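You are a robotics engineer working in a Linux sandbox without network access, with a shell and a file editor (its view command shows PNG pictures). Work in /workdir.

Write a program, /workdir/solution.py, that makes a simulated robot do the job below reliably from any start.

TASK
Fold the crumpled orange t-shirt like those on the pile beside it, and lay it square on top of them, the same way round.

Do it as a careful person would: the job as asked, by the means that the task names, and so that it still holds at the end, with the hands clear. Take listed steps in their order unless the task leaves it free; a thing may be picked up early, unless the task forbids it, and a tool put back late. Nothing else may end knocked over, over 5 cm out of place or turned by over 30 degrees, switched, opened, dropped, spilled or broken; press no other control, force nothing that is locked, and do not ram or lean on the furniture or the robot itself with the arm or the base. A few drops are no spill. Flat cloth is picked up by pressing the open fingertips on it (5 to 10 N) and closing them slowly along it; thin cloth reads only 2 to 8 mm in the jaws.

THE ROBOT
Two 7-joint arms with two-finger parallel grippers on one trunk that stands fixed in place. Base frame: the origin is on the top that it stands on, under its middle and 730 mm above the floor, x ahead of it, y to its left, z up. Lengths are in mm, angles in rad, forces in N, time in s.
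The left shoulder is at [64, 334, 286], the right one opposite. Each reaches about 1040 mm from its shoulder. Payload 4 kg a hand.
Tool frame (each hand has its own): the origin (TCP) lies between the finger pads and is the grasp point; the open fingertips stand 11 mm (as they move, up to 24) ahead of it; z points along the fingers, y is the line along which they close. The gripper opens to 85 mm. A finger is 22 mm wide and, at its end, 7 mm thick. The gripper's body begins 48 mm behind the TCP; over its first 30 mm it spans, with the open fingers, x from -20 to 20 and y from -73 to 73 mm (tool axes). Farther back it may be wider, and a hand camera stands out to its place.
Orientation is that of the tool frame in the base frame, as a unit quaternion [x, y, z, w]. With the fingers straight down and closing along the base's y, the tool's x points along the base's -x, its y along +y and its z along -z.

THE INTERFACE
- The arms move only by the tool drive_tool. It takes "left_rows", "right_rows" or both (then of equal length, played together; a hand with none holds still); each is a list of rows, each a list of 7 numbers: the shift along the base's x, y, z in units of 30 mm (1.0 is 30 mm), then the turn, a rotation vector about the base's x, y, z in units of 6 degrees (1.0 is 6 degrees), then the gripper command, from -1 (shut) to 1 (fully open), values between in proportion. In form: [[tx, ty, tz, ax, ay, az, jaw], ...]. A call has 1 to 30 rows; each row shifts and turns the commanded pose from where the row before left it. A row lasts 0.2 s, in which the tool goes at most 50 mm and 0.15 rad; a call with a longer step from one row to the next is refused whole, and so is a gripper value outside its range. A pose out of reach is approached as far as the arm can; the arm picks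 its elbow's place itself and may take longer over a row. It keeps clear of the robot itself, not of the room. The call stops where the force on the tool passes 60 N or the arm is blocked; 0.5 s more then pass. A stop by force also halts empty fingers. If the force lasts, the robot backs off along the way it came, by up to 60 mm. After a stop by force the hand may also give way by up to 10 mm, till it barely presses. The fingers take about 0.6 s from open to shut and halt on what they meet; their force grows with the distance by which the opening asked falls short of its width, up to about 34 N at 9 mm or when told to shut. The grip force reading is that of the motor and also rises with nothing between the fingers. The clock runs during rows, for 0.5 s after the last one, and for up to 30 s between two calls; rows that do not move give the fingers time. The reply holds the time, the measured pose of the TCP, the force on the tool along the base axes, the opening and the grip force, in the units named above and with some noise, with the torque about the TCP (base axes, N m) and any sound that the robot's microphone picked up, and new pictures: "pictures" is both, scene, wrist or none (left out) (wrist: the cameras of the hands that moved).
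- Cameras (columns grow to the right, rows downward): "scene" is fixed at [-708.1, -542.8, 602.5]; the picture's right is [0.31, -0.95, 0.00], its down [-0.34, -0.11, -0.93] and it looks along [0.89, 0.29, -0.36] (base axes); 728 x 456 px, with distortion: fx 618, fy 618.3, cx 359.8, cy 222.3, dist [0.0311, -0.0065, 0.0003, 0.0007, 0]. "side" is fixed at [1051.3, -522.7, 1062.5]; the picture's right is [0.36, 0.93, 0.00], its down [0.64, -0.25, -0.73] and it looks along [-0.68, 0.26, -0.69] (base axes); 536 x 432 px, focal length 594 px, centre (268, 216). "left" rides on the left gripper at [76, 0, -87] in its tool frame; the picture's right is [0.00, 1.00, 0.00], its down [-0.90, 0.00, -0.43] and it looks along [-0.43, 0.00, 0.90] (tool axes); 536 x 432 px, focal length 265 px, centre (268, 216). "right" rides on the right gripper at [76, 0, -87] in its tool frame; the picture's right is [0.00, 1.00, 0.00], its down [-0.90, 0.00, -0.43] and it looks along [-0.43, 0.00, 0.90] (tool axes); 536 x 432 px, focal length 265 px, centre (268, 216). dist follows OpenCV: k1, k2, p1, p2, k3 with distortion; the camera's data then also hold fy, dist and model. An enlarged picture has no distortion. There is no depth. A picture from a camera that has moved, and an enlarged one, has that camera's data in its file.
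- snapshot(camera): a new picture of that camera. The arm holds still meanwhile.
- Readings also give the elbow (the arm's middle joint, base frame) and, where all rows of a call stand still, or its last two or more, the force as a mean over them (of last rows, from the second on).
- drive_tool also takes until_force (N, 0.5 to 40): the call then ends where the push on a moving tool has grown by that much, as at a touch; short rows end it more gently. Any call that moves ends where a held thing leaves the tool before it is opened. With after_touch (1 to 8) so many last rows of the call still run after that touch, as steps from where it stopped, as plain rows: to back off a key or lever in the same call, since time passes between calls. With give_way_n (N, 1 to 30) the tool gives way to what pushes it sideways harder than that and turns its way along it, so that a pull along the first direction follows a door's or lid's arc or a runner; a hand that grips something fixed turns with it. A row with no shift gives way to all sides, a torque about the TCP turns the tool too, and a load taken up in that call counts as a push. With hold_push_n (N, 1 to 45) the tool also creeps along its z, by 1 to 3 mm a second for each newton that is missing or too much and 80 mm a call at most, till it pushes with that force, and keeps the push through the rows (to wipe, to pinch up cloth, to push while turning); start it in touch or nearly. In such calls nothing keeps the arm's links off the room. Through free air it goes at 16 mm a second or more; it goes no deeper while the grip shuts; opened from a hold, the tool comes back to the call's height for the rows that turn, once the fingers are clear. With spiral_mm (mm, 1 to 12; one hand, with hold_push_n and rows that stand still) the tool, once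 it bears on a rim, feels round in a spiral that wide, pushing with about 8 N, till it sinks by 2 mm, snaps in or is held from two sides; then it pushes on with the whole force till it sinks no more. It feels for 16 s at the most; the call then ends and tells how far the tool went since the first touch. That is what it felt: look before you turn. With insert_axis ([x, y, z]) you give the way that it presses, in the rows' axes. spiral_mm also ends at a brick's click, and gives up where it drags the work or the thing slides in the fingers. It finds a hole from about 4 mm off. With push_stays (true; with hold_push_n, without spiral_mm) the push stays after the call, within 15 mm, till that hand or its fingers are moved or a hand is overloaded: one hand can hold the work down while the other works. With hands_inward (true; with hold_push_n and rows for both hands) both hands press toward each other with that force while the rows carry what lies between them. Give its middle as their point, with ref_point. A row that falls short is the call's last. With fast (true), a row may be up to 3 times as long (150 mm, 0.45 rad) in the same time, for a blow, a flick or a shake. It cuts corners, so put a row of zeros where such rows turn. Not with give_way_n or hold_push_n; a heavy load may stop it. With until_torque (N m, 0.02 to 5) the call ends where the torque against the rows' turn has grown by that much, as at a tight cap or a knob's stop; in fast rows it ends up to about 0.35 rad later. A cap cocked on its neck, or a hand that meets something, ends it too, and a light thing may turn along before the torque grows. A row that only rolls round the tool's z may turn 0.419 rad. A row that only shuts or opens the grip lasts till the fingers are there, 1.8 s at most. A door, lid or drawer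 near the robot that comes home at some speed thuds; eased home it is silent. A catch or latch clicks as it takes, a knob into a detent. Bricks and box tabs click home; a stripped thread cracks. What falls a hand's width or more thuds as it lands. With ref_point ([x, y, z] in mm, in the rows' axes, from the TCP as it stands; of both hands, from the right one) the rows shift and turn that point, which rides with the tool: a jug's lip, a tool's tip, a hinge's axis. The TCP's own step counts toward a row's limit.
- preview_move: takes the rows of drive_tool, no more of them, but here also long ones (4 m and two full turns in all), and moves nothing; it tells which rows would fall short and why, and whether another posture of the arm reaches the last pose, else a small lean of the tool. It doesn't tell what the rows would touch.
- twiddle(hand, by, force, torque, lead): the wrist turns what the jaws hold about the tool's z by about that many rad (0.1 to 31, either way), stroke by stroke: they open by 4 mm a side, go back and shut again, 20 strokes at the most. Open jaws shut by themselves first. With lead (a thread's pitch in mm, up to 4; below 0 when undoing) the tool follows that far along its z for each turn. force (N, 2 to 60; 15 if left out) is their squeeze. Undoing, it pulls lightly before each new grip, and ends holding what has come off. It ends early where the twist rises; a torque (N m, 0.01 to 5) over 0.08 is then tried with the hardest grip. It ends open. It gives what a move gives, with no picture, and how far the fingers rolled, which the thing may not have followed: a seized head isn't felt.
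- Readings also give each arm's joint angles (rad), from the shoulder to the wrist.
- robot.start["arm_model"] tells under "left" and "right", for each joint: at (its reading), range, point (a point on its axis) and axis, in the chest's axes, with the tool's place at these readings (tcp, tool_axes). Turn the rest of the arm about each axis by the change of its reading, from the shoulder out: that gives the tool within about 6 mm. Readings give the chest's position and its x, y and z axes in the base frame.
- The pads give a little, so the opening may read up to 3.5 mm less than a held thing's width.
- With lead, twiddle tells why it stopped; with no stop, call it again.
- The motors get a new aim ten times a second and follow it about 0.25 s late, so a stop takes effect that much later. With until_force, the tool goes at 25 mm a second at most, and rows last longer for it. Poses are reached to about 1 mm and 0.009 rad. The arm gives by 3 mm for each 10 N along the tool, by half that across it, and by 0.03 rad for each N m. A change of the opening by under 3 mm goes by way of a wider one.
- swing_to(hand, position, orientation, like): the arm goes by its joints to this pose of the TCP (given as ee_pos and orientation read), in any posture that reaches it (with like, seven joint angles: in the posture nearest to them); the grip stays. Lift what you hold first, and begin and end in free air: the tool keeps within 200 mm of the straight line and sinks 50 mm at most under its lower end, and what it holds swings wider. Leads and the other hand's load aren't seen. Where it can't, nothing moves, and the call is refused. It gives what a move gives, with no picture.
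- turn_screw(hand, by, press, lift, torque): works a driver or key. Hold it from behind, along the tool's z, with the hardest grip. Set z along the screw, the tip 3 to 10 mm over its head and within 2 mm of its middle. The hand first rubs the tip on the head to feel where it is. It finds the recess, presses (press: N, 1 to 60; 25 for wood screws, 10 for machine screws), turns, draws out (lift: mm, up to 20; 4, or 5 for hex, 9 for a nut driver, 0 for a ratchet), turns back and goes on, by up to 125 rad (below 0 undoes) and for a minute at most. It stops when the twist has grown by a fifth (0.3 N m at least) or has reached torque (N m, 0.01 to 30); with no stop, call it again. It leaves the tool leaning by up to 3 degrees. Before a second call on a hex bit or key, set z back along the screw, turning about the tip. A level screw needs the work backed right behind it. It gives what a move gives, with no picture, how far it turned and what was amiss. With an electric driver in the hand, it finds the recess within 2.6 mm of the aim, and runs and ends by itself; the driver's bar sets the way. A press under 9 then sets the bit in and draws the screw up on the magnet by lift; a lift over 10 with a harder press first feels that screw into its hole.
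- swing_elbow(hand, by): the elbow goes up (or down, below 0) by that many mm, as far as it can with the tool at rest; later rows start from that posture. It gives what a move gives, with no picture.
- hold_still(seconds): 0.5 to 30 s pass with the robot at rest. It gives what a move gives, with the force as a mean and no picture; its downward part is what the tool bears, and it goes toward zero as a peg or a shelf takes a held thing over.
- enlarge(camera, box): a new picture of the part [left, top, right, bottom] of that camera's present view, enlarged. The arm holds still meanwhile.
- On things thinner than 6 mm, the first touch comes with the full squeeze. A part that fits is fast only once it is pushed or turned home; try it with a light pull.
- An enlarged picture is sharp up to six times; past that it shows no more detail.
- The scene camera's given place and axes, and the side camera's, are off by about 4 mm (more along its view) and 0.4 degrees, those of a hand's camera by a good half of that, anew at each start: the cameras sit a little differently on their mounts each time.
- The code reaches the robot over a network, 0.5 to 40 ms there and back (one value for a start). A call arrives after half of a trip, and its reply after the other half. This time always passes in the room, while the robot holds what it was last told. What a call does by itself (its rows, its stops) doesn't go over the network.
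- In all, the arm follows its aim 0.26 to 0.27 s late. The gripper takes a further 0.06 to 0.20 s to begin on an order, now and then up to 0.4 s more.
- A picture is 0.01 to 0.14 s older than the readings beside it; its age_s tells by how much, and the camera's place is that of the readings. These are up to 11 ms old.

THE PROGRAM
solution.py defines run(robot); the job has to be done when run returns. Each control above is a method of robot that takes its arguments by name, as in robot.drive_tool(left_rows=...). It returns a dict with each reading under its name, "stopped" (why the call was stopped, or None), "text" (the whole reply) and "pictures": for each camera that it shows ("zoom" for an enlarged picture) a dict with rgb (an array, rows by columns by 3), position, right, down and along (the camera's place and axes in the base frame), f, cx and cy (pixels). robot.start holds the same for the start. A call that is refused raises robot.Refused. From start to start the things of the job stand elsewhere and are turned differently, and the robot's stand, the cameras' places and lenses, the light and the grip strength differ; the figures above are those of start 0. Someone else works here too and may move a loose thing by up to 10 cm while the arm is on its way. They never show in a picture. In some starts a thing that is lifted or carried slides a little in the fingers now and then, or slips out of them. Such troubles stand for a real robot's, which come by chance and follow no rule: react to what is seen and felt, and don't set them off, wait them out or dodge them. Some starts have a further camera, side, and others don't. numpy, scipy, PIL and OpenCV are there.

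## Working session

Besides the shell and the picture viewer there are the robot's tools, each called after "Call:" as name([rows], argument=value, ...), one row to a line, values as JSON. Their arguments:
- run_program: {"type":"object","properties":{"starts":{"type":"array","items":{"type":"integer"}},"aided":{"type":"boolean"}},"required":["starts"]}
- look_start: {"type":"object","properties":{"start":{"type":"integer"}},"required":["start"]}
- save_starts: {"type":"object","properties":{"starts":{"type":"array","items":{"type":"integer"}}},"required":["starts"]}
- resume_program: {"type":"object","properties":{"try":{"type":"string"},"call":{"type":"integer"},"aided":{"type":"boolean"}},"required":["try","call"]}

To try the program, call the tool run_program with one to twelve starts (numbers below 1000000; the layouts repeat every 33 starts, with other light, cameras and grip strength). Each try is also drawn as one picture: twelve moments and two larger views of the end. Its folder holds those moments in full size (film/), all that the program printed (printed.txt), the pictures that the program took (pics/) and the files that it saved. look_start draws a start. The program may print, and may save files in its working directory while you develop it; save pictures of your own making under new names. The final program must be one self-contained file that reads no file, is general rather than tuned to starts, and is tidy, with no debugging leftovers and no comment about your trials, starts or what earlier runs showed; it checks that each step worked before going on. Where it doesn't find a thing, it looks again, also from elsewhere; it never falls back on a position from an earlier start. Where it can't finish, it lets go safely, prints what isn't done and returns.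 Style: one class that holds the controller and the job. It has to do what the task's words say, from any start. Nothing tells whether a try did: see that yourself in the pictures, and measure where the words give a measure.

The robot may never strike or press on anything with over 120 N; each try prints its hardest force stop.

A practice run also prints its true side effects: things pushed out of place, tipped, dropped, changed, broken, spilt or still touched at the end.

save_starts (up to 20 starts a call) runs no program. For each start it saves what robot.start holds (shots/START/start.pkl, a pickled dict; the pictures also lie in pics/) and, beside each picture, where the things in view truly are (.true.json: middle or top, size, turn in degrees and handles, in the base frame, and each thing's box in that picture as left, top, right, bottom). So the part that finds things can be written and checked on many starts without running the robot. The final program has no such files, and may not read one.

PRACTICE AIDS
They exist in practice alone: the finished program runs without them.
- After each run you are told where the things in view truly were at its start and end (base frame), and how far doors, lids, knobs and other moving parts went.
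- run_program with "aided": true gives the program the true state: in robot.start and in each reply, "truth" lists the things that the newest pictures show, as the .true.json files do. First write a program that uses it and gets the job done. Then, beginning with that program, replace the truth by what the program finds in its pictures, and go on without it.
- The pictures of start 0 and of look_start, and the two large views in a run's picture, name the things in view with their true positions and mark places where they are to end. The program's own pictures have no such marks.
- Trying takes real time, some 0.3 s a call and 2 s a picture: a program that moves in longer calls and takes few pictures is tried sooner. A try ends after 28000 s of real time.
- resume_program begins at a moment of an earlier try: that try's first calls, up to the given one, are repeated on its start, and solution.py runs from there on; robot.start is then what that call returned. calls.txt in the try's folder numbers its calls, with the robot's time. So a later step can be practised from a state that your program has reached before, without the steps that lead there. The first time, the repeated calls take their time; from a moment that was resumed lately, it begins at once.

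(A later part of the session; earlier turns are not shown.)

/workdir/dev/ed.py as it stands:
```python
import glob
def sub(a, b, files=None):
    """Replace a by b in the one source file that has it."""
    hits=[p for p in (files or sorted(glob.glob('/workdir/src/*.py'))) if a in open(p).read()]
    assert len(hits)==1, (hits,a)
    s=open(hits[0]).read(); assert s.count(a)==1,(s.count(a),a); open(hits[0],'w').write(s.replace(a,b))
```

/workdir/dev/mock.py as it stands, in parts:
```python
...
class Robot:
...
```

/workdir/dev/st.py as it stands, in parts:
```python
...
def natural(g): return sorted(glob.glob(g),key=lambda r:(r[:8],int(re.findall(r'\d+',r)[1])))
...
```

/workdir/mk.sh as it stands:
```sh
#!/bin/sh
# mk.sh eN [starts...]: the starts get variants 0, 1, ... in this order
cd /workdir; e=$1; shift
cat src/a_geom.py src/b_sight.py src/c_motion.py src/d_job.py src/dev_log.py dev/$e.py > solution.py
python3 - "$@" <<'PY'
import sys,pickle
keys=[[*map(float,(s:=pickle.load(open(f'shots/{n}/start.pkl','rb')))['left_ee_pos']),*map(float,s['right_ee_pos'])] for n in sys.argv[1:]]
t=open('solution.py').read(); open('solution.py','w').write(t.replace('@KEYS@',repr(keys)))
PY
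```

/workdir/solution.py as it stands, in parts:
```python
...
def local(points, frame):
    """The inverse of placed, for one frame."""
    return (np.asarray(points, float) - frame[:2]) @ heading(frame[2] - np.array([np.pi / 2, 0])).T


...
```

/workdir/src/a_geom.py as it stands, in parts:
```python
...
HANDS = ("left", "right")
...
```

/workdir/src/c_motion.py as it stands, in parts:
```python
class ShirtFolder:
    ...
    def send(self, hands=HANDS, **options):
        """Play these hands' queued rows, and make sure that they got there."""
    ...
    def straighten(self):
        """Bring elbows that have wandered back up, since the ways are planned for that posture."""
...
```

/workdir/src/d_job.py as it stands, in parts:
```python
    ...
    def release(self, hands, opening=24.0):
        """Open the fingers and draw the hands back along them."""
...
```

```bash
cd /workdir && grep -i "out of reach" runs/02[3-7]_*/log.txt | grep -v "row 1$" | cut -c1-300 | head -30; echo; grep -B4 -A6 "out of reach.*row 1$" runs/027_start304/log.txt | cut -c1-260 | head -70
```

```text
runs/025_start172/log.txt:     ! right hand out of reach, approached as far as the arm can: row 6 (row 6: the arm would meet the robot's body; short by 17.0 mm and 0.035 rad)
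runs/025_start182/log.txt:     ! right hand out of reach, approached as far as the arm can: row 3 (row 3: joint 3, 7 at its end (1 is at the shoulder); short by 15.0 mm and 0.14 rad)
runs/025_start182/log.txt:     ! left hand out of reach, approached as far as the arm can: row 10 (row 10: the arm would meet the other arm; short by 6.0 mm and 0.0 rad)
runs/025_start183/log.txt:     ! left hand out of reach, approached as far as the arm can: row 10 (row 10: the arm would meet the other arm; short by 19.0 mm and 0.035 rad)
runs/025_start183/log.txt:     ! right hand out of reach, approached as far as the arm can: row 4 (row 4: the arm would meet the other arm; short by 29.0 mm and 0.0 rad)
runs/025_start185/log.txt:     ! left hand out of reach, approached as far as the arm can: row 10 (row 10: the arm would meet the other arm; short by 31.0 mm and 0.07 rad)
runs/025_start185/log.txt:     ! right hand out of reach, approached as far as the arm can: row 5 (row 5: the arm would meet the other arm; short by 31.0 mm and 0.0 rad)
runs/025_start185/log.txt:     ! left hand out of reach, approached as far as the arm can: row 13 (row 13: the arm would meet the other arm; short by 34.0 mm and 0.122 rad)
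runs/025_start185/log.txt:     ! right hand out of reach, approached as far as the arm can: row 4 (row 4: the arm would meet the other arm; short by 10.0 mm and 0.0 rad)
runs/025_start186/log.txt:     ! left hand out of reach, approached as far as the arm can: row 10 (row 10: the arm would meet the other arm; short by 14.0 mm and 0.035 rad)
runs/025_start186/log.txt:     ! right hand out of reach, approached as far as the arm can: row 4 (row 4: the arm would meet the other arm; short by 29.0 mm and 0.0 rad)
runs/025_start188/log.txt:     ! left hand out of reach, approached as far as the arm can: row 10 (row 10: the arm would meet the other arm; short by 12.0 mm and 0.035 rad)
runs/025_start205/log.txt:     ! right hand out of reach, approached as far as the arm can: row 6 (row 6: the arm would meet the robot's body; short by 15.0 mm and 0.017 rad)
runs/025_start238/log.txt:     ! right hand out of reach, approached as far as the arm can: row 6 (row 6: the arm would meet the other arm; short by 20.0 mm and 0.035 rad)
runs/025_start238/log.txt:     ! right hand out of reach, approached as far as the arm can: row 3 (row 3: the arm would meet the robot's body; short by 14.0 mm and 0.0 rad)
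runs/025_start238/log.txt:     ! right hand out of reach, approached as far as the arm can: row 6 (row 6: the arm would meet the robot's body; short by 22.0 mm and 0.035 rad)
runs/025_start238/log.txt:     ! right hand out of reach, approached as far as the arm can: row 3 (row 3: the arm would meet the robot's body; short by 10.0 mm and 0.0 rad)
runs/025_start238/log.txt:     ! right hand out of reach, approached as far as the arm can: row 6 (row 6: the arm would meet the robot's body; short by 20.0 mm and 0.035 rad)
runs/025_start238/log.txt:     ! right hand out of reach, approached as far as the arm can: row 2 (row 2: the arm would meet the robot's body; short by 20.0 mm and 0.0 rad)
runs/025_start238/log.txt:     ! right hand out of reach, approached as far as the arm can: row 6 (row 6: the arm would meet the robot's body; short by 21.0 mm and 0.035 rad)
runs/025_start238/log.txt:     ! right hand out of reach, approached as far as the arm can: row 1 (row 1: the arm would meet the robot's body; short by 11.0 mm and 0.0 rad)
runs/025_start238/log.txt:     ! right hand out of reach, approached as far as the arm can: row 6 (row 6: the arm would meet the robot's body; short by 21.0 mm and 0.035 rad)
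runs/025_start238/log.txt:     ! right hand out of reach, approached as far as the arm can: row 1 (row 1: the arm would meet the robot's body; short by 10.0 mm and 0.0 rad)
runs/025_start238/log.txt:     ! right hand out of reach, approached as far as the arm can: row 6 (row 6: the arm would meet the robot's body; short by 24.0 mm and 0.035 rad)
runs/025_start238/log.txt:     ! left hand out of reach, approached as far as the arm can: row 8 (row 8: joint 1 at its end (1 is at the shoulder); short by 4.0 mm and 0.0 rad)
runs/025_start271/log.txt:     ! right hand out of reach, approached as far as the arm can: row 6 (row 6: the arm would meet the robot's body; short by 15.0 mm and 0.017 rad)
runs/025_start271/log.txt:     ! right hand out of reach, approached as far as the arm can: row 1 (row 1: the arm would meet the robot's body; short by 5.0 mm and 0.0 rad)
runs/025_start271/log.txt:     ! right hand out of reach, approached as far as the arm can: row 6 (row 6: the arm would meet the robot's body; short by 22.0 mm and 0.035 rad)
runs/025_start271/log.txt:     ! right hand out of reach, approached as far as the arm can: row 10 (row 10: the arm would meet the robot's body; short by 18.0 mm and 0.017 rad)
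runs/025_start271/log.txt:     ! right hand out of reach, approached as far as the arm can: row 4 (row 4: the arm would meet the other arm; short by 20.0 mm and 0.0 rad)

     TRUTH {'centre': [195.0, 169.0, 26.0], 'corners': [[304.0, 219.0, 3.0], [161.0, 314.0, 8.0], [76.0, 119.0, 6.0], [220.0, 37.0, 30.0]], 'top_z': 80.0, 'own_corners': [[144.0, 138.0, 6.0], [163.0, 188.0, 2.0], [209.0, 137.0, 1.0], [173.0, 313.0, 7.0]], 'lie
#5 [21 t=20.2 cpu 0.0] swing_elbow n=0 {}
     l [332. 462. 503.] [0.44 0.54 0.26] err [2.2 1.1 2.6] 0.7 F[1.1, 0.6, -0.5] w85.3 g0.0 q[-0.44 -0.42  0.01  1.71  0.01  1.26  0.  ] E7
     r [ 330. -463.  501.] [-0.45  0.54 -0.27] err [ 0.3 -2.5  1.1] 0.4 F[-0.1, 0.2, 0.6] w85.1 g0.1 q[ 0.09 -0.46  0.22  1.72  0.29  1.3  -0.31] E104
     ! left hand out of reach, approached as far as the arm can: row 1
     TRUTH {'centre': [195.0, 169.0, 26.0], 'corners': [[304.0, 219.0, 3.0], [161.0, 314.0, 8.0], [76.0, 119.0, 6.0], [220.0, 37.0, 30.0]], 'top_z': 80.0, 'own_corners': [[144.0, 138.0, 6.0], [163.0, 188.0, 2.0], [209.0, 137.0, 1.0], [173.0, 313.0, 7.0]], 'lie
#6 [22 t=21.9 cpu 0.0] swing_elbow n=0 {}
     l [332. 462. 503.] [0.44 0.54 0.26] err [2.1 1.2 2.6] 0.7 F[0.7, 0.3, -0.1] w85.3 g0.0 q[-0.44 -0.42  0.01  1.71  0.01  1.26  0.  ] E9
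     r [ 330. -463.  501.] [-0.45  0.54 -0.26] err [ 0.2 -2.5  1.3] 0.3 F[0.1, 0.2, 0.1] w85.1 g0.1 q[-0.38 -0.43  0.04  1.72  0.04  1.25 -0.03] E19
     ! right hand out of reach, approached as far as the arm can: row 1
     TRUTH {'centre': [195.0, 169.0, 26.0], 'corners': [[304.0, 219.0, 3.0], [161.0, 314.0, 8.0], [76.0, 119.0, 6.0], [220.0, 37.0, 30.0]], 'top_z': 80.0, 'own_corners': [[144.0, 138.0, 6.0], [163.0, 188.0, 2.0], [209.0, 137.0, 1.0], [173.0, 313.0, 7.0]], 'lie
#7 [26 t=23.6 cpu 0.2] drive_tool n=5 {'pictures': 'wrist', 'fast': True}
     l [148. 554. 499.] [1.2  0.11 0.28] err [ 1.2  0.7 -1.1] 0.2 F[-0.7, -0.2, -0.2] w85.3 g0.1 q[-0.68 -0.38  0.24  1.56  0.17  1.66 -0.24] E81
     r [ 147. -551.  500.] [-1.2   0.11 -0.29] err [ 0.2  2.4 -0.4] 0.5 F[0.0, -0.2, -0.8] w85.1 g0.1 q[-0.63 -0.39  0.25  1.56  0.19  1.66 -0.28] E90
     TRUTH {'centre': [195.0, 169.0, 26.0], 'corners': [[304.0, 219.0, 3.0], [161.0, 314.0, 8.0], [76.0, 119.0, 6.0], [220.0, 37.0, 30.0]], 'top_z': 80.0, 'own_corners': [[144.0, 138.0, 6.0], [163.0, 188.0, 2.0], [209.0, 137.0, 1.0], [173.0, 313.0, 7.0]], 'lie
#8 [32 t=27.4 cpu 0.3] drive_tool n=14 {'pictures': 'wrist', 'fast': True}
--
     TRUTH {'centre': [195.0, 169.0, 26.0], 'corners': [[304.0, 219.0, 3.0], [161.0, 314.0, 8.0], [76.0, 119.0, 6.0], [220.0, 37.0, 30.0]], 'top_z': 80.0, 'own_corners': [[144.0, 138.0, 6.0], [163.0, 188.0, 2.0], [209.0, 137.0, 1.0], [173.0, 313.0, 7.0]], 'lie
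#9 [34 t=29.4 cpu 0.0] swing_elbow n=0 {}
     l [ 64. 170. 499.] [-1.55  0.   -0.22] err [ 1.1  0.2 -1. ] 0.3 F[-1.0, 0.2, 1.2] w85.3 g0.1 q[ 0.94 -0.48 -0.16  1.57 -0.18  1.85  0.39] E109
     r [  63. -169.  499.] [1.55 0.01 0.22] err [-0.4  1.3 -1.2] 0.2 F[-0.4, 0.3, 0.0] w85.1 g0.0 q[ 0.38 -0.55 -0.28  1.57 -0.34  1.94  0.77] E228
     ! left hand out of reach, approached as far as the arm can: row 1
     TRUTH {'centre': [195.0, 169.0, 26.0], 'corners': [[304.0, 219.0, 3.0], [161.0, 314.0, 8.0], [76.0, 119.0, 6.0], [220.0, 37.0, 30.0]], 'top_z': 80.0, 'own_corners': [[144.0, 138.0, 6.0], [163.0, 188.0, 2.0], [209.0, 137.0, 1.0], [173.0, 313.0, 7.0]], 'lie
#10 [36 t=31.5 cpu 0.0] swing_elbow n=0 {}
     l [ 64. 170. 499.] [-1.55  0.   -0.22] err [ 1.   0.3 -0.9] 0.3 F[-0.3, 0.1, 1.0] w85.3 g0.2 q[ 0.94 -0.48 -0.16  1.57 -0.18  1.85  0.39] E109
     r [  63. -169.  499.] [1.55 0.   0.22] err [-0.1  1.2 -1.3] 0.1 F[0.0, 0.6, 0.1] w85.1 g0.1 q[ 1.07 -0.48 -0.14  1.57 -0.14  1.83  0.3 ] E87
     ! right hand out of reach, approached as far as the arm can: row 1
     TRUTH {'centre': [195.0, 169.0, 26.0], 'corners': [[304.0, 219.0, 3.0], [161.0, 314.0, 8.0], [76.0, 119.0, 6.0], [220.0, 37.0, 30.0]], 'top_z': 80.0, 'own_corners': [[144.0, 138.0, 6.0], [163.0, 188.0, 2.0], [209.0, 137.0, 1.0], [173.0, 313.0, 7.0]], 'lie
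#11 [40 t=35.0 cpu 0.4] drive_tool n=9 {'pictures': 'wrist', 'fast': True}
     l [-235.  265.  332.] [-2.93 -0.07 -0.02] err [1.3 1.6 1.5] 0.6 F[0.0, -0.5, 0.2] w85.3 g0.0 q[ 1.33 -0.28 -1.23  1.82 -0.29  1.35  0.43] E126
     r [ 496. -441.  518.] [-0.25  0.3  -0.08] err [-0.3  0.4 -2.2] 0.5 F[0.0, -0.6, -0.4] w85.1 g0.0 q[ 0.11  0.15  0.47  1.08 -0.09  1.63  0.07] E15
     TRUTH {'centre': [195.0, 169.0, 26.0], 'corners': [[304.0, 219.0, 3.0], [161.0, 314.0, 8.0], [76.0, 119.0, 6.0], [220.0, 37.0, 30.0]], 'top_z': 80.0, 'own_corners': [[144.0, 138.0, 6.0], [163.0, 188.0, 2.0], [209.0, 137.0, 1.0], [173.0, 313.0, 7.0]], 'lie
#12 [44 t=39.5 cpu 0.0] swing_to n=0 {}
--
     TRUTH {'centre': [347.0, -229.0, 68.0], 'corners': [[418.0, -379.0, 101.0], [380.0, 26.0, 14.0], [291.0, -36.0, 2.0], [339.0, -336.0, 63.0]], 'top_z': 302.0, 'own_corners': [[323.0, -209.0, 5.0], [384.0, 21.0, 5.0], [327.0, -141.0, 1.0], [397.0, -301.0, 2
#22 [235 t=73.5 cpu 0.0] swing_elbow n=0 {}
     l [367.  -9.  92.] [-1.87 -0.    0.  ] err [ 1.8 -0.3  1. ] 0.3 F[-0.1, -0.4, 0.2] w85.3 g0.1 q[ 0.66  0.63 -0.26  1.76  0.21  0.77  0.85] E49
     r [ 385. -318.  310.] [ 1.03  0.01 -0.  ] err [-1.7 -0.   0.4] 0.4 F[-0.2, 0.2, -0.4] w4.3 g3.7 q[ 0.27  0.04  0.25  1.8  -0.01  1.29  1.01] E2
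     ! left hand out of reach, approached as far as the arm can: row 1
     TRUTH {'centre': [347.0, -229.0, 68.0], 'corners': [[418.0, -379.0, 101.0], [380.0, 26.0, 14.0], [291.0, -36.0, 2.0], [339.0, -336.0, 63.0]], 'top_z': 302.0, 'own_corners': [[323.0, -209.0, 5.0], [384.0, 21.0, 5.0], [327.0, -141.0, 1.0], [397.0, -301.0, 2
SHOT hover spread 22
#23 [263 t=76.6 cpu 0.0] drive_tool n=13 {}
     l [367. -12.  26.] [-1.87  0.   -0.  ] err [ 1.7 -2.7  6.2] 0.5 F[-1.1, 0.3, 12.6] w3.8 g2.9 q[ 0.69  0.75 -0.22  1.81  0.26  0.6   0.8 ] E46
     r [ 385. -318.  310.] [ 1.03  0.01 -0.  ] err [-1.7 -0.   0.5] 0.4 F[-0.3, 0.3, -1.2] w4.3 g3.8 q[ 0.27  0.04  0.25  1.8  -0.01  1.29  1.01] E2
     TRUTH {'centre': [348.0, -228.0, 69.0], 'corners': [[418.0, -378.0, 101.0], [377.0, 18.0, 8.0], [286.0, -52.0, 4.0], [339.0, -336.0, 63.0]], 'top_z': 302.0, 'own_corners': [[323.0, -209.0, 5.0], [377.0, 18.0, 8.0], [327.0, -141.0, 1.0], [397.0, -301.0, 29
--
     TRUTH {'centre': [288.0, -114.0, 8.0], 'corners': [[469.0, -344.0, 6.0], [327.0, 179.0, 3.0], [53.0, -36.0, 7.0], [256.0, -325.0, 8.0]], 'top_z': 33.0, 'own_corners': [[223.0, -60.0, 2.0], [307.0, 169.0, 2.0], [54.0, -46.0, 8.0], [465.0, -349.0, 10.0]], '
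#29 [352 t=92.4 cpu 0.0] swing_elbow n=0 {}
     l [ 118. -170.   90.] [0.99 0.   0.  ] err [-0.1  0.  -0.6] 0.3 F[-0.1, -0.5, 0.8] w85.1 g0.1 q[ 1.63  0.7   0.28  1.61 -0.23  0.86 -2.25] E43
     r [ 352. -324.   91.] [0.99 0.   0.  ] err [ 0.2 -1.  -0.3] 0.2 F[-0.8, -0.4, -0.2] w85.2 g0.0 q[-0.48  0.44 -0.64  2.29  0.51  0.55  0.43] E90
     ! left hand out of reach, approached as far as the arm can: row 1
     TRUTH {'centre': [288.0, -114.0, 8.0], 'corners': [[469.0, -344.0, 6.0], [327.0, 179.0, 3.0], [53.0, -36.0, 7.0], [256.0, -325.0, 8.0]], 'top_z': 33.0, 'own_corners': [[223.0, -60.0, 2.0], [307.0, 169.0, 2.0], [54.0, -46.0, 8.0], [465.0, -349.0, 10.0]], '
SHOT hover halve 29
#30 [377 t=95.5 cpu 0.0] drive_tool n=13 {}
     l [ 120. -173.   26.] [ 0.99 -0.   -0.01] err [ 2.2 -3.4  6.2] 0.5 F[2.0, -0.5, 9.6] w5.1 g5.5 q[ 1.6   0.81  0.25  1.65 -0.28  0.71 -2.2 ] E39
     r [ 351. -322.   26.] [0.99 0.   0.01] err [-1.   1.6  6.1] 0.3 F[-5.4, 4.4, 21.2] w4.8 g7.0 q[-0.26  0.6  -0.36  2.35  0.74  0.29  0.23] E70
     TRUTH {'centre': [288.0, -117.0, 8.0], 'corners': [[460.0, -349.0, 11.0], [325.0, 177.0, 2.0], [55.0, -54.0, 10.0], [265.0, -321.0, 5.0]], 'top_z': 32.0, 'own_corners': [[223.0, -61.0, 2.0], [304.0, 169.0, 2.0], [57.0, -64.0, 10.0], [454.0, -353.0, 12.0]]
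--
     TRUTH {'centre': [118.0, -6.0, 265.0], 'corners': [[217.0, -179.0, 295.0], [49.0, 180.0, 293.0], [25.0, 168.0, 304.0], [187.0, -183.0, 305.0]], 'top_z': 446.0, 'own_corners': [[197.0, -127.0, 21.0], [95.0, 106.0, 16.0], [16.0, 114.0, 311.0], [142.0, -142.
#33 [449 t=102.0 cpu 0.0] swing_elbow n=0 {}
     l [ 30. 106. 454.] [0.5  0.01 0.03] err [ 2.  -0.5  1.6] 0.2 F[1.6, -2.1, -0.1] w5.0 g3.4 q[ 1.87 -0.18  0.13  1.55  0.02  1.8  -2.24] E16
     r [ 160. -134.  454.] [ 0.5   0.   -0.03] err [-0.2  1.4  1.8] 0.2 F[-0.9, 2.7, -0.5] w4.5 g6.0 q[ 0.05 -0.27 -0.7   1.54 -0.15  1.83 -0.26] E102
     ! right hand out of reach, approached as far as the arm can: row 1
     TRUTH {'centre': [120.0, -6.0, 265.0], 'corners': [[219.0, -178.0, 295.0], [46.0, 179.0, 292.0], [23.0, 166.0, 304.0], [190.0, -185.0, 306.0]], 'top_z': 446.0, 'own_corners': [[211.0, -124.0, 21.0], [98.0, 104.0, 17.0], [14.0, 112.0, 311.0], [144.0, -144.
SHOT hang halve 33
  pile band 0.054 0.94 [0. 0.]
#34 [494 t=106.3 cpu 0.0] drive_tool n=18 {}
     l [329. 268. 189.] [ 0.5 -0.  -0. ] err [ 0.8 -1.8 -2.1] 0.2 F[1.3, -1.3, 0.4] w4.4 g4.2 q[ 2.13 -0.3   1.72  2.22  0.38  0.91 -1.14] E112
     r [460.  31. 190.] [0.5  0.05 0.03] err [ 0.1  2.  -0.9] 0.4 F[-1.0, 1.2, -0.3] w4.5 g5.6 q[ 0.37  0.7  -0.67  1.39  0.47  1.15 -0.59] E108
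--
```

```bash
cd /workdir && cat src/b_sight.py
```

```text
# Places on the flat shirt are (across, along), along toward the collar, from the middle of the folded packet.
PACKET = np.array([107.0, 122.0])
OUTLINE = PACKET * [(1, -1), (1, 1), (-1, 1), (-1, -1), (1, -1)]
WORDS, FOLD = np.array([0.0, -79.0]), -134.0
SHOULDERS = np.array([(225, 20), (150, 69), (56, 114), (28, 102), (0, 98), (-28, 102), (-56, 114), (-150, 69), (-225, 20)], float)
SLEEVE = np.array([(171, -140), (172, -92), (216, -103), (270, -9), (150, 69)], float)
HALVED = np.vstack([[(170, -130), (215, -40)], SHOULDERS[1:-1], [(-215, -40), (-170, -130)]])
# The pairs of holds: a corner of the hem and the far sleeve's tip; both shoulders; both ends of a side's fold.
DIAGONAL_HOLDS = np.array([(140.0, -345.0), (-256.0, -16.0)])
SHOULDER_HOLDS = np.array([(140.0, 57.0), (-140.0, 57.0)])
SIDE_HOLDS = np.array([(106.0, -108.0), (106.0, 75.0)])
# The steps of a pair of hands that lays the cloth down: so far to the right of where its holds are to end,
# so high, and with the fingers tilted so far to the left. Going to and fro folds the hanging end under.
DIAGONAL_STEPS = np.array([(372, 400, 0), (65, 98, 0)], float)
HALVING_STEPS = np.array([(140, 452, 0), (-40, 385, 0), (-202, 191, 0), (-10, 85, 0), (-10, 33, 0)], float)
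SIDE_STEPS = np.array([(-50, 410, 0), (-243, 199, 0), (-130, 122, 0.6), (-65, 50, 0.6), (-5, 36, 0.6)])
# The ground that a shirt covers when one hand trails it, and that hand's way: to hand a corner over, or to put it down.
TRAIL = np.array([(0, -10), (70, 50), (80, 300), (0, 380), (-80, 300), (-70, 50)], float)
TRAIL_START, TRAIL_END, TRAIL_TWIST = (0.0, 0.0, 615.0), (0.0, 370.0, 310.0), 2.35
REST_START, REST_END = (0.0, -40.0, 440.0), (0.0, 370.0, 100.0)
CELL, TURNS = 2.5, np.arange(-np.pi, np.pi, 0.13)
LIES_OPEN, LIES_FLAT, MOST_STEPS, MOST_FAILURES = 0.66, 0.74, 30, 6


def side_holds(side, holds=SIDE_HOLDS):
    return holds[::side] * (side, 1)


def moments(hands, holds, steps, turn=0.0):
    """For each step, each hand's place in the shirt's frame (across, along, z), its turn and its tilt."""
    angle = bearing(holds[1] - holds[0])
    left = heading(angle + np.pi / 2)
    return [{hand: (*hold - aside * left, z, angle - np.pi / 2 + turn + flip, tilt * left)
             for hand, hold, flip in zip(hands, holds, (np.pi, 0))} for aside, z, tilt in steps]


def grid(centre, reach, cell=CELL):
    steps = np.arange(-reach, reach + cell / 2, cell)
    return np.stack(np.meshgrid(centre[0] + steps, centre[1] + steps, indexing="ij"), -1)


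def sample(field, cells, points):
    """The values of a field over a grid at any points; zero outside the grid."""
    index = (points - cells[0, 0]) / (cells[1, 0, 0] - cells[0, 0, 0])
    return ndimage.map_coordinates(np.asarray(field, np.float32), np.moveaxis(index, -1, 0), order=1)


def project(picture, points):
    """The pixels at which a picture shows these points; far off for points behind the camera."""
    seen = (points - np.asarray(picture["position"])) @ np.array([picture["right"], picture["down"], picture["along"]]).T
    pixels = seen[..., :2] / np.maximum(seen[..., 2:], 1e-3) * picture["f"] + [picture["cx"], picture["cy"]]
    return np.clip(pixels, -1e4, 1e4).astype(np.float32)


def overhead(picture, image, cells, z):
    """An image of a picture's size, drawn on a level grid at height z."""
    return cv2.remap(image, project(picture, np.dstack([cells, np.full(cells.shape[:2], z)])), None, cv2.INTER_LINEAR)


def tints(picture):
    """For each pixel: log red over green, log green over blue, and log green."""
    logs = np.log(cv2.GaussianBlur(np.asarray(picture["rgb"], np.float32), (0, 0), 0.7) + 2)
    return np.dstack([logs[..., 0] - logs[..., 1], logs[..., 1] - logs[..., 2], logs[..., 1]])


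def materials(picture):
    """For each pixel, whether it shows orange cloth, bare wood, or something pale like the print."""
    red, yellow, light = np.moveaxis(tints(picture), -1, 0)
    orange = (red > 0.42) & (yellow > 0.3) & (light > 3.0)
    wood = (red <= 0.42) & (red + yellow > 0.26) & (light > 3.9)
    return np.dstack([orange, wood, (red < 0.36) & (light > 4.5)]).astype(np.float32)


def hidden(picture, centres, radii):
    """The pixels that these spheres cover."""
    mask = np.zeros(picture["rgb"].shape[:2], np.uint8)
    for centre, radius in zip(centres, radii):
        sight = centre - picture["position"]
        if sight @ picture["along"] > radius:
            rim = np.linalg.svd(sight[None])[2][1:]
            ring = centre + radius * heading(np.linspace(0, 2 * np.pi, 14)) @ rim
            cv2.fillConvexPoly(mask, project(picture, ring).astype(np.int32), 1)
    return mask > 0


def biggest(mask, within=True):
    """The connected part of a mask that has the most cells within another."""
    labels = ndimage.label(mask)[0]
    return labels == 1 + np.argmax(np.bincount(labels[mask & within], minlength=2)[1:])


def rim_points(line, spacing=8.0):
    """Points along a line that runs anticlockwise round a shape, and the outward normal at each."""
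    points, normals = [], []
    for a, b in zip(line, line[1:]):
        count = max(1, round(length(b - a) / spacing))
        points.append(blend(a, b, (np.arange(count) + 0.5) / count))
        normals.append(np.tile(heading(bearing(b - a) - np.pi / 2), (count, 1)))
    return np.vstack(points), np.vstack(normals)


def fit_outline(cells, field, line, angles):
    """The frame in which a line best follows the rim of a field (1 in, -1 out), and how well."""
    points, normals = rim_points(line)
    middle, cell = points.mean(0), cells[1, 0, 0] - cells[0, 0, 0]
    field = np.asarray(field, np.float32)

    def probes(gap):
        return np.vstack([points - gap * normals, points + gap * normals]) - middle

    signs = np.repeat([0.5, -0.5], len(points)) / len(points)
    rough = cv2.GaussianBlur(field, (0, 0), 7 / cell)[::2, ::2]
    half, tries = int(length(probes(11)).max() / cell / 2) + 2, []
    padded = np.pad(rough, half)
    for angle in angles:
        stamp = np.zeros((2 * half + 1, 2 * half + 1), np.float32)
        np.add.at(stamp, tuple(np.round(placed(probes(11), (0, 0, angle)) / cell / 2 + half).astype(int).T), signs)
        _, score, _, (column, row) = cv2.minMaxLoc(cv2.matchTemplate(padded, stamp, cv2.TM_CCORR))
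        tries.append((score, *cells[2 * row, 2 * column], angle))
    fine, pairs = cv2.GaussianBlur(field, (0, 0), 3.5 / cell), probes(7)
    first = np.array(max(tries)[1:])
    best = optimize.minimize(lambda guess: -signs @ sample(fine, cells, placed(pairs, guess)), first,
                             method="Nelder-Mead", options={"initial_simplex": first + np.eye(4, 3) * [5, 5, 0.04], "xatol": 0.01})
    known = sample(np.abs(field), cells, placed(pairs, best.x)).mean()
    return np.array([*placed([-middle], best.x)[0], wrap(best.x[2])]), -best.fun / max(known, 0.75)


def flat_sleeve(cells, field, side):
    """A list that holds the side and the frame of this side's sleeve if it lies flat, and else nothing."""
    frame, score = fit_outline(cells, field, side_holds(side, SLEEVE), TURNS)
    return [(side, frame)] if score > LIES_FLAT else []


def find_print(cells, printed):
    """The shirt's frame by its print, a ring round a dot above a line of words, and how well that shows."""
    radius = length(grid((0, 0), 40))
    rings = ((radius < 11) | (np.abs(radius - 27) < 5)).astype(np.float32)
    rings -= rings.mean()
    match = cv2.filter2D(printed.astype(np.float32), -1, rings) / (rings * rings).sum()
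    emblem = cells[match >= 0.9 * match.max()].mean(0)
    words = cells[printed & (np.abs(length(cells - emblem) - 72) < 32)]
    if len(words) < 30:
        return np.array([*emblem, 0]), 0.0
    along = np.linalg.svd(words - words.mean(0), full_matrices=False)[2][1]
    angle = bearing(along * np.sign(along @ (emblem - words.mean(0))))
    return np.array([*placed([-WORDS], (*words.mean(0), angle))[0], angle]), match.max()


def crossing(eyes, points):
    """Where the lines from the eyes through the points come closest."""
    rays = (points - eyes) / length(points - eyes)[:, None]
    across = np.eye(3) - rays[:, :, None] * rays[:, None]
    return np.linalg.solve(across.sum(0), (across @ eyes[..., None]).sum(0))[:, 0]


def extent(points, across):
    """The least and the greatest 'along' of the points in a narrow band."""
    along = points[np.abs(points[:, 0] - across) < 8, 1]
    return along.min(initial=0), along.max(initial=0)


def is_halved(cells, field, frame):
    """Whether the cloth, in the frame of its print, reaches from a straight fold below the words to the collar."""
    probes = list(itertools.product((-75, 0, 75), (FOLD - 32, FOLD + 32, 67, 157)))
    return (sample(field, cells, placed(probes, frame)) * np.tile((-1, 1, 1, -1), 3)).min() > -0.5


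def tip_hold(points, tip, inset):
    """A place just inside a tip of the cloth, and the direction in which that tip points."""
    outward = bearing(heading(bearing(tip - points.mean(0))) + heading(bearing(tip - points[length(points - tip) < 45].mean(0))))
    return tip - inset * heading(outward), outward


def own_fingers(picture):
    """The pixels in which a hand's camera may show that hand."""
    rows, columns = np.indices(picture["rgb"].shape[:2])
    aside, low = np.abs(columns - picture["cx"]) / picture["f"], (rows - picture["cy"]) / picture["f"]
    return (low > 0.58) | ((low > 0.12) & (aside > 0.33))


def layers(picture, cells, z):
    """Which cells of a level grid at height z show cloth, wood and something pale."""
    return np.moveaxis(overhead(picture, picture["materials"], cells, z) > 0.5, -1, 0)


def cloth_map(pictures, cells, z):
    """The cells with cloth on them, those that are bare, and those with print."""
    orange, wood, pale = np.stack([layers(picture, cells, z) for picture in pictures], 1)
    cloth = ndimage.binary_opening(orange.any(0) & ~wood.any(0))
    holes = ndimage.binary_fill_holes(ndimage.binary_closing(cloth, iterations=2))
    printed = ndimage.binary_erosion(holes, iterations=3) & (pale & ~orange).any(0)
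    return holes, wood.any(0) & ~holes, printed


def table_map(pictures, cells, things=False, breadth=20.0):
    """The table: the hull of the even, bright wood that reaches out so broadly from under the robot and round the things on it."""
    under = (np.abs(cells[..., 0] - 70) < 80) & (np.abs(cells[..., 1]) < 280)
    votes, things = np.zeros(under.shape), depth_inside(things | under, 5.0) > -30
    for picture in pictures:
        wood, light = layers(picture, cells, 0)[1], overhead(picture, picture["light"], cells, 0)
        sure = wood & (under | ndimage.binary_erosion(votes > 0, iterations=8))
        if sure.sum() > 150:
            bright = light > np.median(light[sure]) - 0.45
            even = ndimage.morphological_gradient(light, 3) < 0.13
            top = ndimage.binary_opening(wood & even & bright, iterations=2)
            top &= biggest(top | things, sure)
            votes += ndimage.binary_dilation(top, iterations=2) - 1.5 * (wood & ~bright)
    wood = ndimage.binary_opening(votes > 0, iterations=2)
    broad = biggest(depth_inside(wood | things, 5.0) > breadth / 2)
    seen = np.argwhere(wood & (depth_inside(broad, 5.0) > -0.75 * breadth) | under)
    return cv2.fillConvexPoly(np.zeros(under.shape, np.uint8), cv2.convexHull(seen[:, ::-1].astype(np.int32)), 1) > 0


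def depth_inside(mask, cell):
    return cell * (ndimage.distance_transform_edt(mask) - ndimage.distance_transform_edt(~mask))


def covering(polygon, spacing=45.0):
    """Points round a polygon and all over it."""
    inner = grid(polygon.mean(0), 400, spacing).reshape(-1, 2)
    within = [cv2.pointPolygonTest(polygon.astype(np.float32), tuple(point), True) > spacing / 2 for point in inner]
    return np.vstack([polygon, rim_points(np.vstack([polygon, polygon[:1]]), 1.5 * spacing)[0], inner[within]])


def beyond(points, frame, half):
    """How far points lie outside a rectangle."""
    excess = np.abs(local(points, frame)) - half
    return length(np.maximum(excess, 0)) + np.minimum(excess.max(-1), 0)
```

```bash
cd /workdir && python3 - <<'PY'
import sys; sys.path.insert(0,'dev')
from ed import sub
sub('''            if len(self.rows["left"]) > 10:
                self.send()
        self.release(HANDS)''','''            if len(self.rows["left"]) > 10:
                self.send()
                self.straighten()
        self.release(HANDS)''')
PY
./mk.sh e14; python3 dev/end.py '022_*'; cat dev/end.py; grep -h "truly\|start" runs/022_start166/*.txt | head
```

```text
"""end.py RUNGLOB: the last wrist view from above, turned into the true pile's frame (collar up), with the pile's outline."""
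import sys,glob,re; sys.path.insert(0,'dev')
import numpy as np,cv2,importlib.util
from st import natural,sheet
from mos import load,ortho
import mock
spec=importlib.util.spec_from_file_location('S','/workdir/solution.py'); S=importlib.util.module_from_spec(spec); spec.loader.exec_module(S)
tiles=[]; sc=1.15; R=180
for run in [r for g in sys.argv[1].split(',') for r in natural('runs/'+g)]:
    n=int(re.findall(r'\d+',run)[1]); r=mock.Robot(n%33,S,None); frame=np.array([*r.pile,r.pile_yaw+np.pi])
    fs=sorted(f for f in glob.glob(run+'/pics/*.png') if 'left' in f[-10:] or 'right' in f[-10:])[-2:]
    ps=[load(f[:-4]) for f in fs]; p=min(ps,key=lambda p:np.linalg.norm(np.array(p['position'])[:2]-r.pile))
    B,A=np.meshgrid(np.arange(R,-R,-sc),np.arange(-R,R,sc),indexing='ij'); W=S.placed(np.stack([A,B],-1),frame)
    a=np.ascontiguousarray(ortho(p,np.dstack([W,0*A+78])).astype(np.uint8))
    cv2.rectangle(a,(int((R-107)/sc),int((R-122)/sc)),(int((R+107)/sc),int((R+122)/sc)),(0,255,255),1)
    cv2.putText(a,'%s (%d)'%(run[14:],n%33),(4,16),0,.55,(0,255,0),1); tiles.append(a)
sheet(tiles,4)
```

View /workdir/dev/o.png

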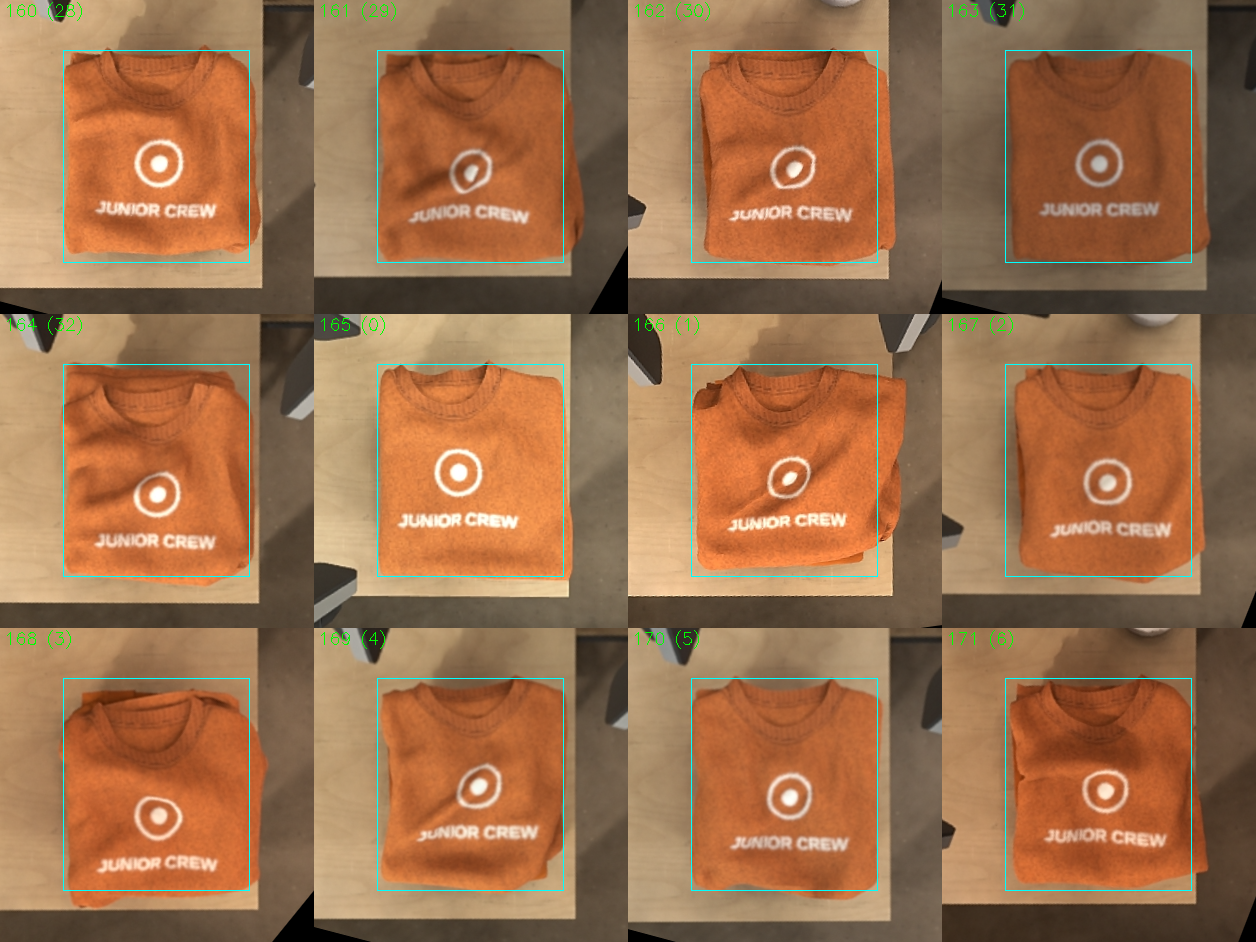

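```bash
cd /workdir && ls runs/022_start166 runs/027_start304 | head -40; grep -h "END print" runs/0{19,20,21,23,24,25,26,27}_*/log.txt | cut -c1-200 | head -70
```

```text
runs/022_start166:
calls.txt
film
film.png
pics
printed.txt
solution.py

runs/027_start304:
calls.txt
film
film.png
log.txt
pics
printed.txt
solution.py
  END print [10. 28.] 0.07 out 21.0 abcdn [[-52.0, 113.0], [42.0, 119.0], [13.0, 78.0], [1.0, 55.0], [-1.0, 124.0]]
  END print [ 5. 18.] -0.02 out 18.0 abcdn [[-34.0, 108.0], [23.0, 90.0], [-29.0, -4.0], [60.0, 41.0], [-2.0, 118.0]]
  END print [ 1. 20.] 0.07 out 24.0 abcdn [[-61.0, 100.0], [36.0, 78.0], [11.0, 33.0], [40.0, 28.0], [-13.0, 112.0]]
  END print [ 2. 24.] 0.03 out 8.0 abcdn [[-54.0, 117.0], [16.0, 95.0], [-13.0, 34.0], [39.0, 5.0], [-14.0, 115.0]]
  END print [ 3. 18.] 0.05 out 10.0 abcdn [[-71.0, 121.0], [8.0, 90.0], [-12.0, 10.0], [51.0, 27.0], [-5.0, 113.0]]
  END print [-5. 15.] 0.05 out 17.0 abcdn [[-15.0, 101.0], [52.0, 107.0], [-15.0, 15.0], [58.0, 20.0], [-13.0, 115.0]]
  END print [-0. 22.] 0.08 out 15.0 abcdn [[-51.0, 104.0], [14.0, 67.0], [0.0, 27.0], [51.0, 25.0], [-16.0, 109.0]]
  END print [ 3. 13.] 0.01 out 21.0 abcdn [[-38.0, 117.0], [28.0, 85.0], [-2.0, 4.0], [63.0, 22.0], [-5.0, 110.0]]
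  END print [-16.  29.] 0.04 out 8.0 abcdn [[-31.0, 95.0], [22.0, 57.0], [-5.0, 30.0], [80.0, 30.0], [-29.0, 122.0]]
  END print [-1. 16.] 0.01 out 24.0 abcdn [[-37.0, 103.0], [21.0, 87.0], [0.0, 27.0], [55.0, 18.0], [-16.0, 105.0]]
  END print [-19.   7.] -0.14 out 17.0 abcdn [[-53.0, 108.0], [19.0, 90.0], [-16.0, 37.0], [17.0, 30.0], [-15.0, 108.0]]
  END print [3. 9.] -0.17 out 27.0 abcdn [[-83.0, 117.0], [-8.0, 89.0], [-18.0, 42.0], [-85.0, -18.0], [-3.0, 114.0]]
  END print [-32.   0.] -0.13 out 19.0 abcdn [[-69.0, 113.0], [30.0, 87.0], [6.0, 29.0], [35.0, -9.0], [-17.0, 97.0]]
  END print [-32.   1.] -0.12 out 19.0 abcdn [[-69.0, 113.0], [30.0, 87.0], [6.0, 29.0], [35.0, -9.0], [-17.0, 97.0]]
  END print [-24.  -3.] -0.07 out 20.0 abcdn [[-88.0, 125.0], [10.0, 98.0], [-14.0, 23.0], [26.0, 1.0], [-23.0, 101.0]]
  END print [-10. -17.] -0.16 out 25.0 abcdn [[-71.0, 127.0], [4.0, 82.0], [13.0, 29.0], [5.0, 18.0], [-7.0, 83.0]]grep: runs/020_*/log.txt: No such file or directory
grep: runs/023_*/log.txt: No such file or directory
grep: runs/024_*/log.txt: No such file or directory
grep: runs/026_*/log.txt: No such file or directory
```

```bash
cd /workdir && cat > dev/bias.py <<'PY'
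import sys,re,glob,ast; sys.path.insert(0,'dev')
import numpy as np,importlib.util,mock
from st import natural
spec=importlib.util.spec_from_file_location('S','/workdir/solution.py'); S=importlib.util.module_from_spec(spec); spec.loader.exec_module(S)
for run in [r for g in sys.argv[1].split(',') for r in natural('runs/'+g)]:
    try: L=open(run+'/log.txt').read().split('\n')
    except: continue
    ends=[i for i,l in enumerate(L) if 'END print' in l]
    if not ends: continue
    n=int(re.findall(r'\d+',run)[1]); r=mock.Robot(n%33,S,None); frame=np.array([*r.pile,r.pile_yaw+np.pi])
    for i in ends:
        T=[l for l in L[:i] if 'TRUTH' in l]
        d=[l for l in L[:i] if l.startswith('  drape')][-1]
        ways=ast.literal_eval(d[d.index('[['):d.index(']]')+2]); side=S.local(np.array(ways)[:,:2],frame).round().tolist()
        if T:
            t=ast.literal_eval(T[-1][T[-1].index('{'):]); c=S.local(np.array(t['corners'])[:,:2],frame)
            print(run[5:],'hands',side,'mid',S.local(t['centre'][:2],frame).round(),'box',c.min(0).round(),c.max(0).round(),'top',t['top_z'],'z',t['centre'][2],L[i][11:45])
PY
python3 dev/bias.py '01[5-9]_*,02*_*'
```

```text
Traceback (most recent call last):
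  File "/workdir/dev/bias.py", line 14, in <module>
    ways=ast.literal_eval(d[d.index('[['):d.index(']]')+2]); side=S.local(np.array(ways)[:,:2],frame).round().tolist()
                            ~~~~~~~^^^^^^
ValueError: substring not found
```

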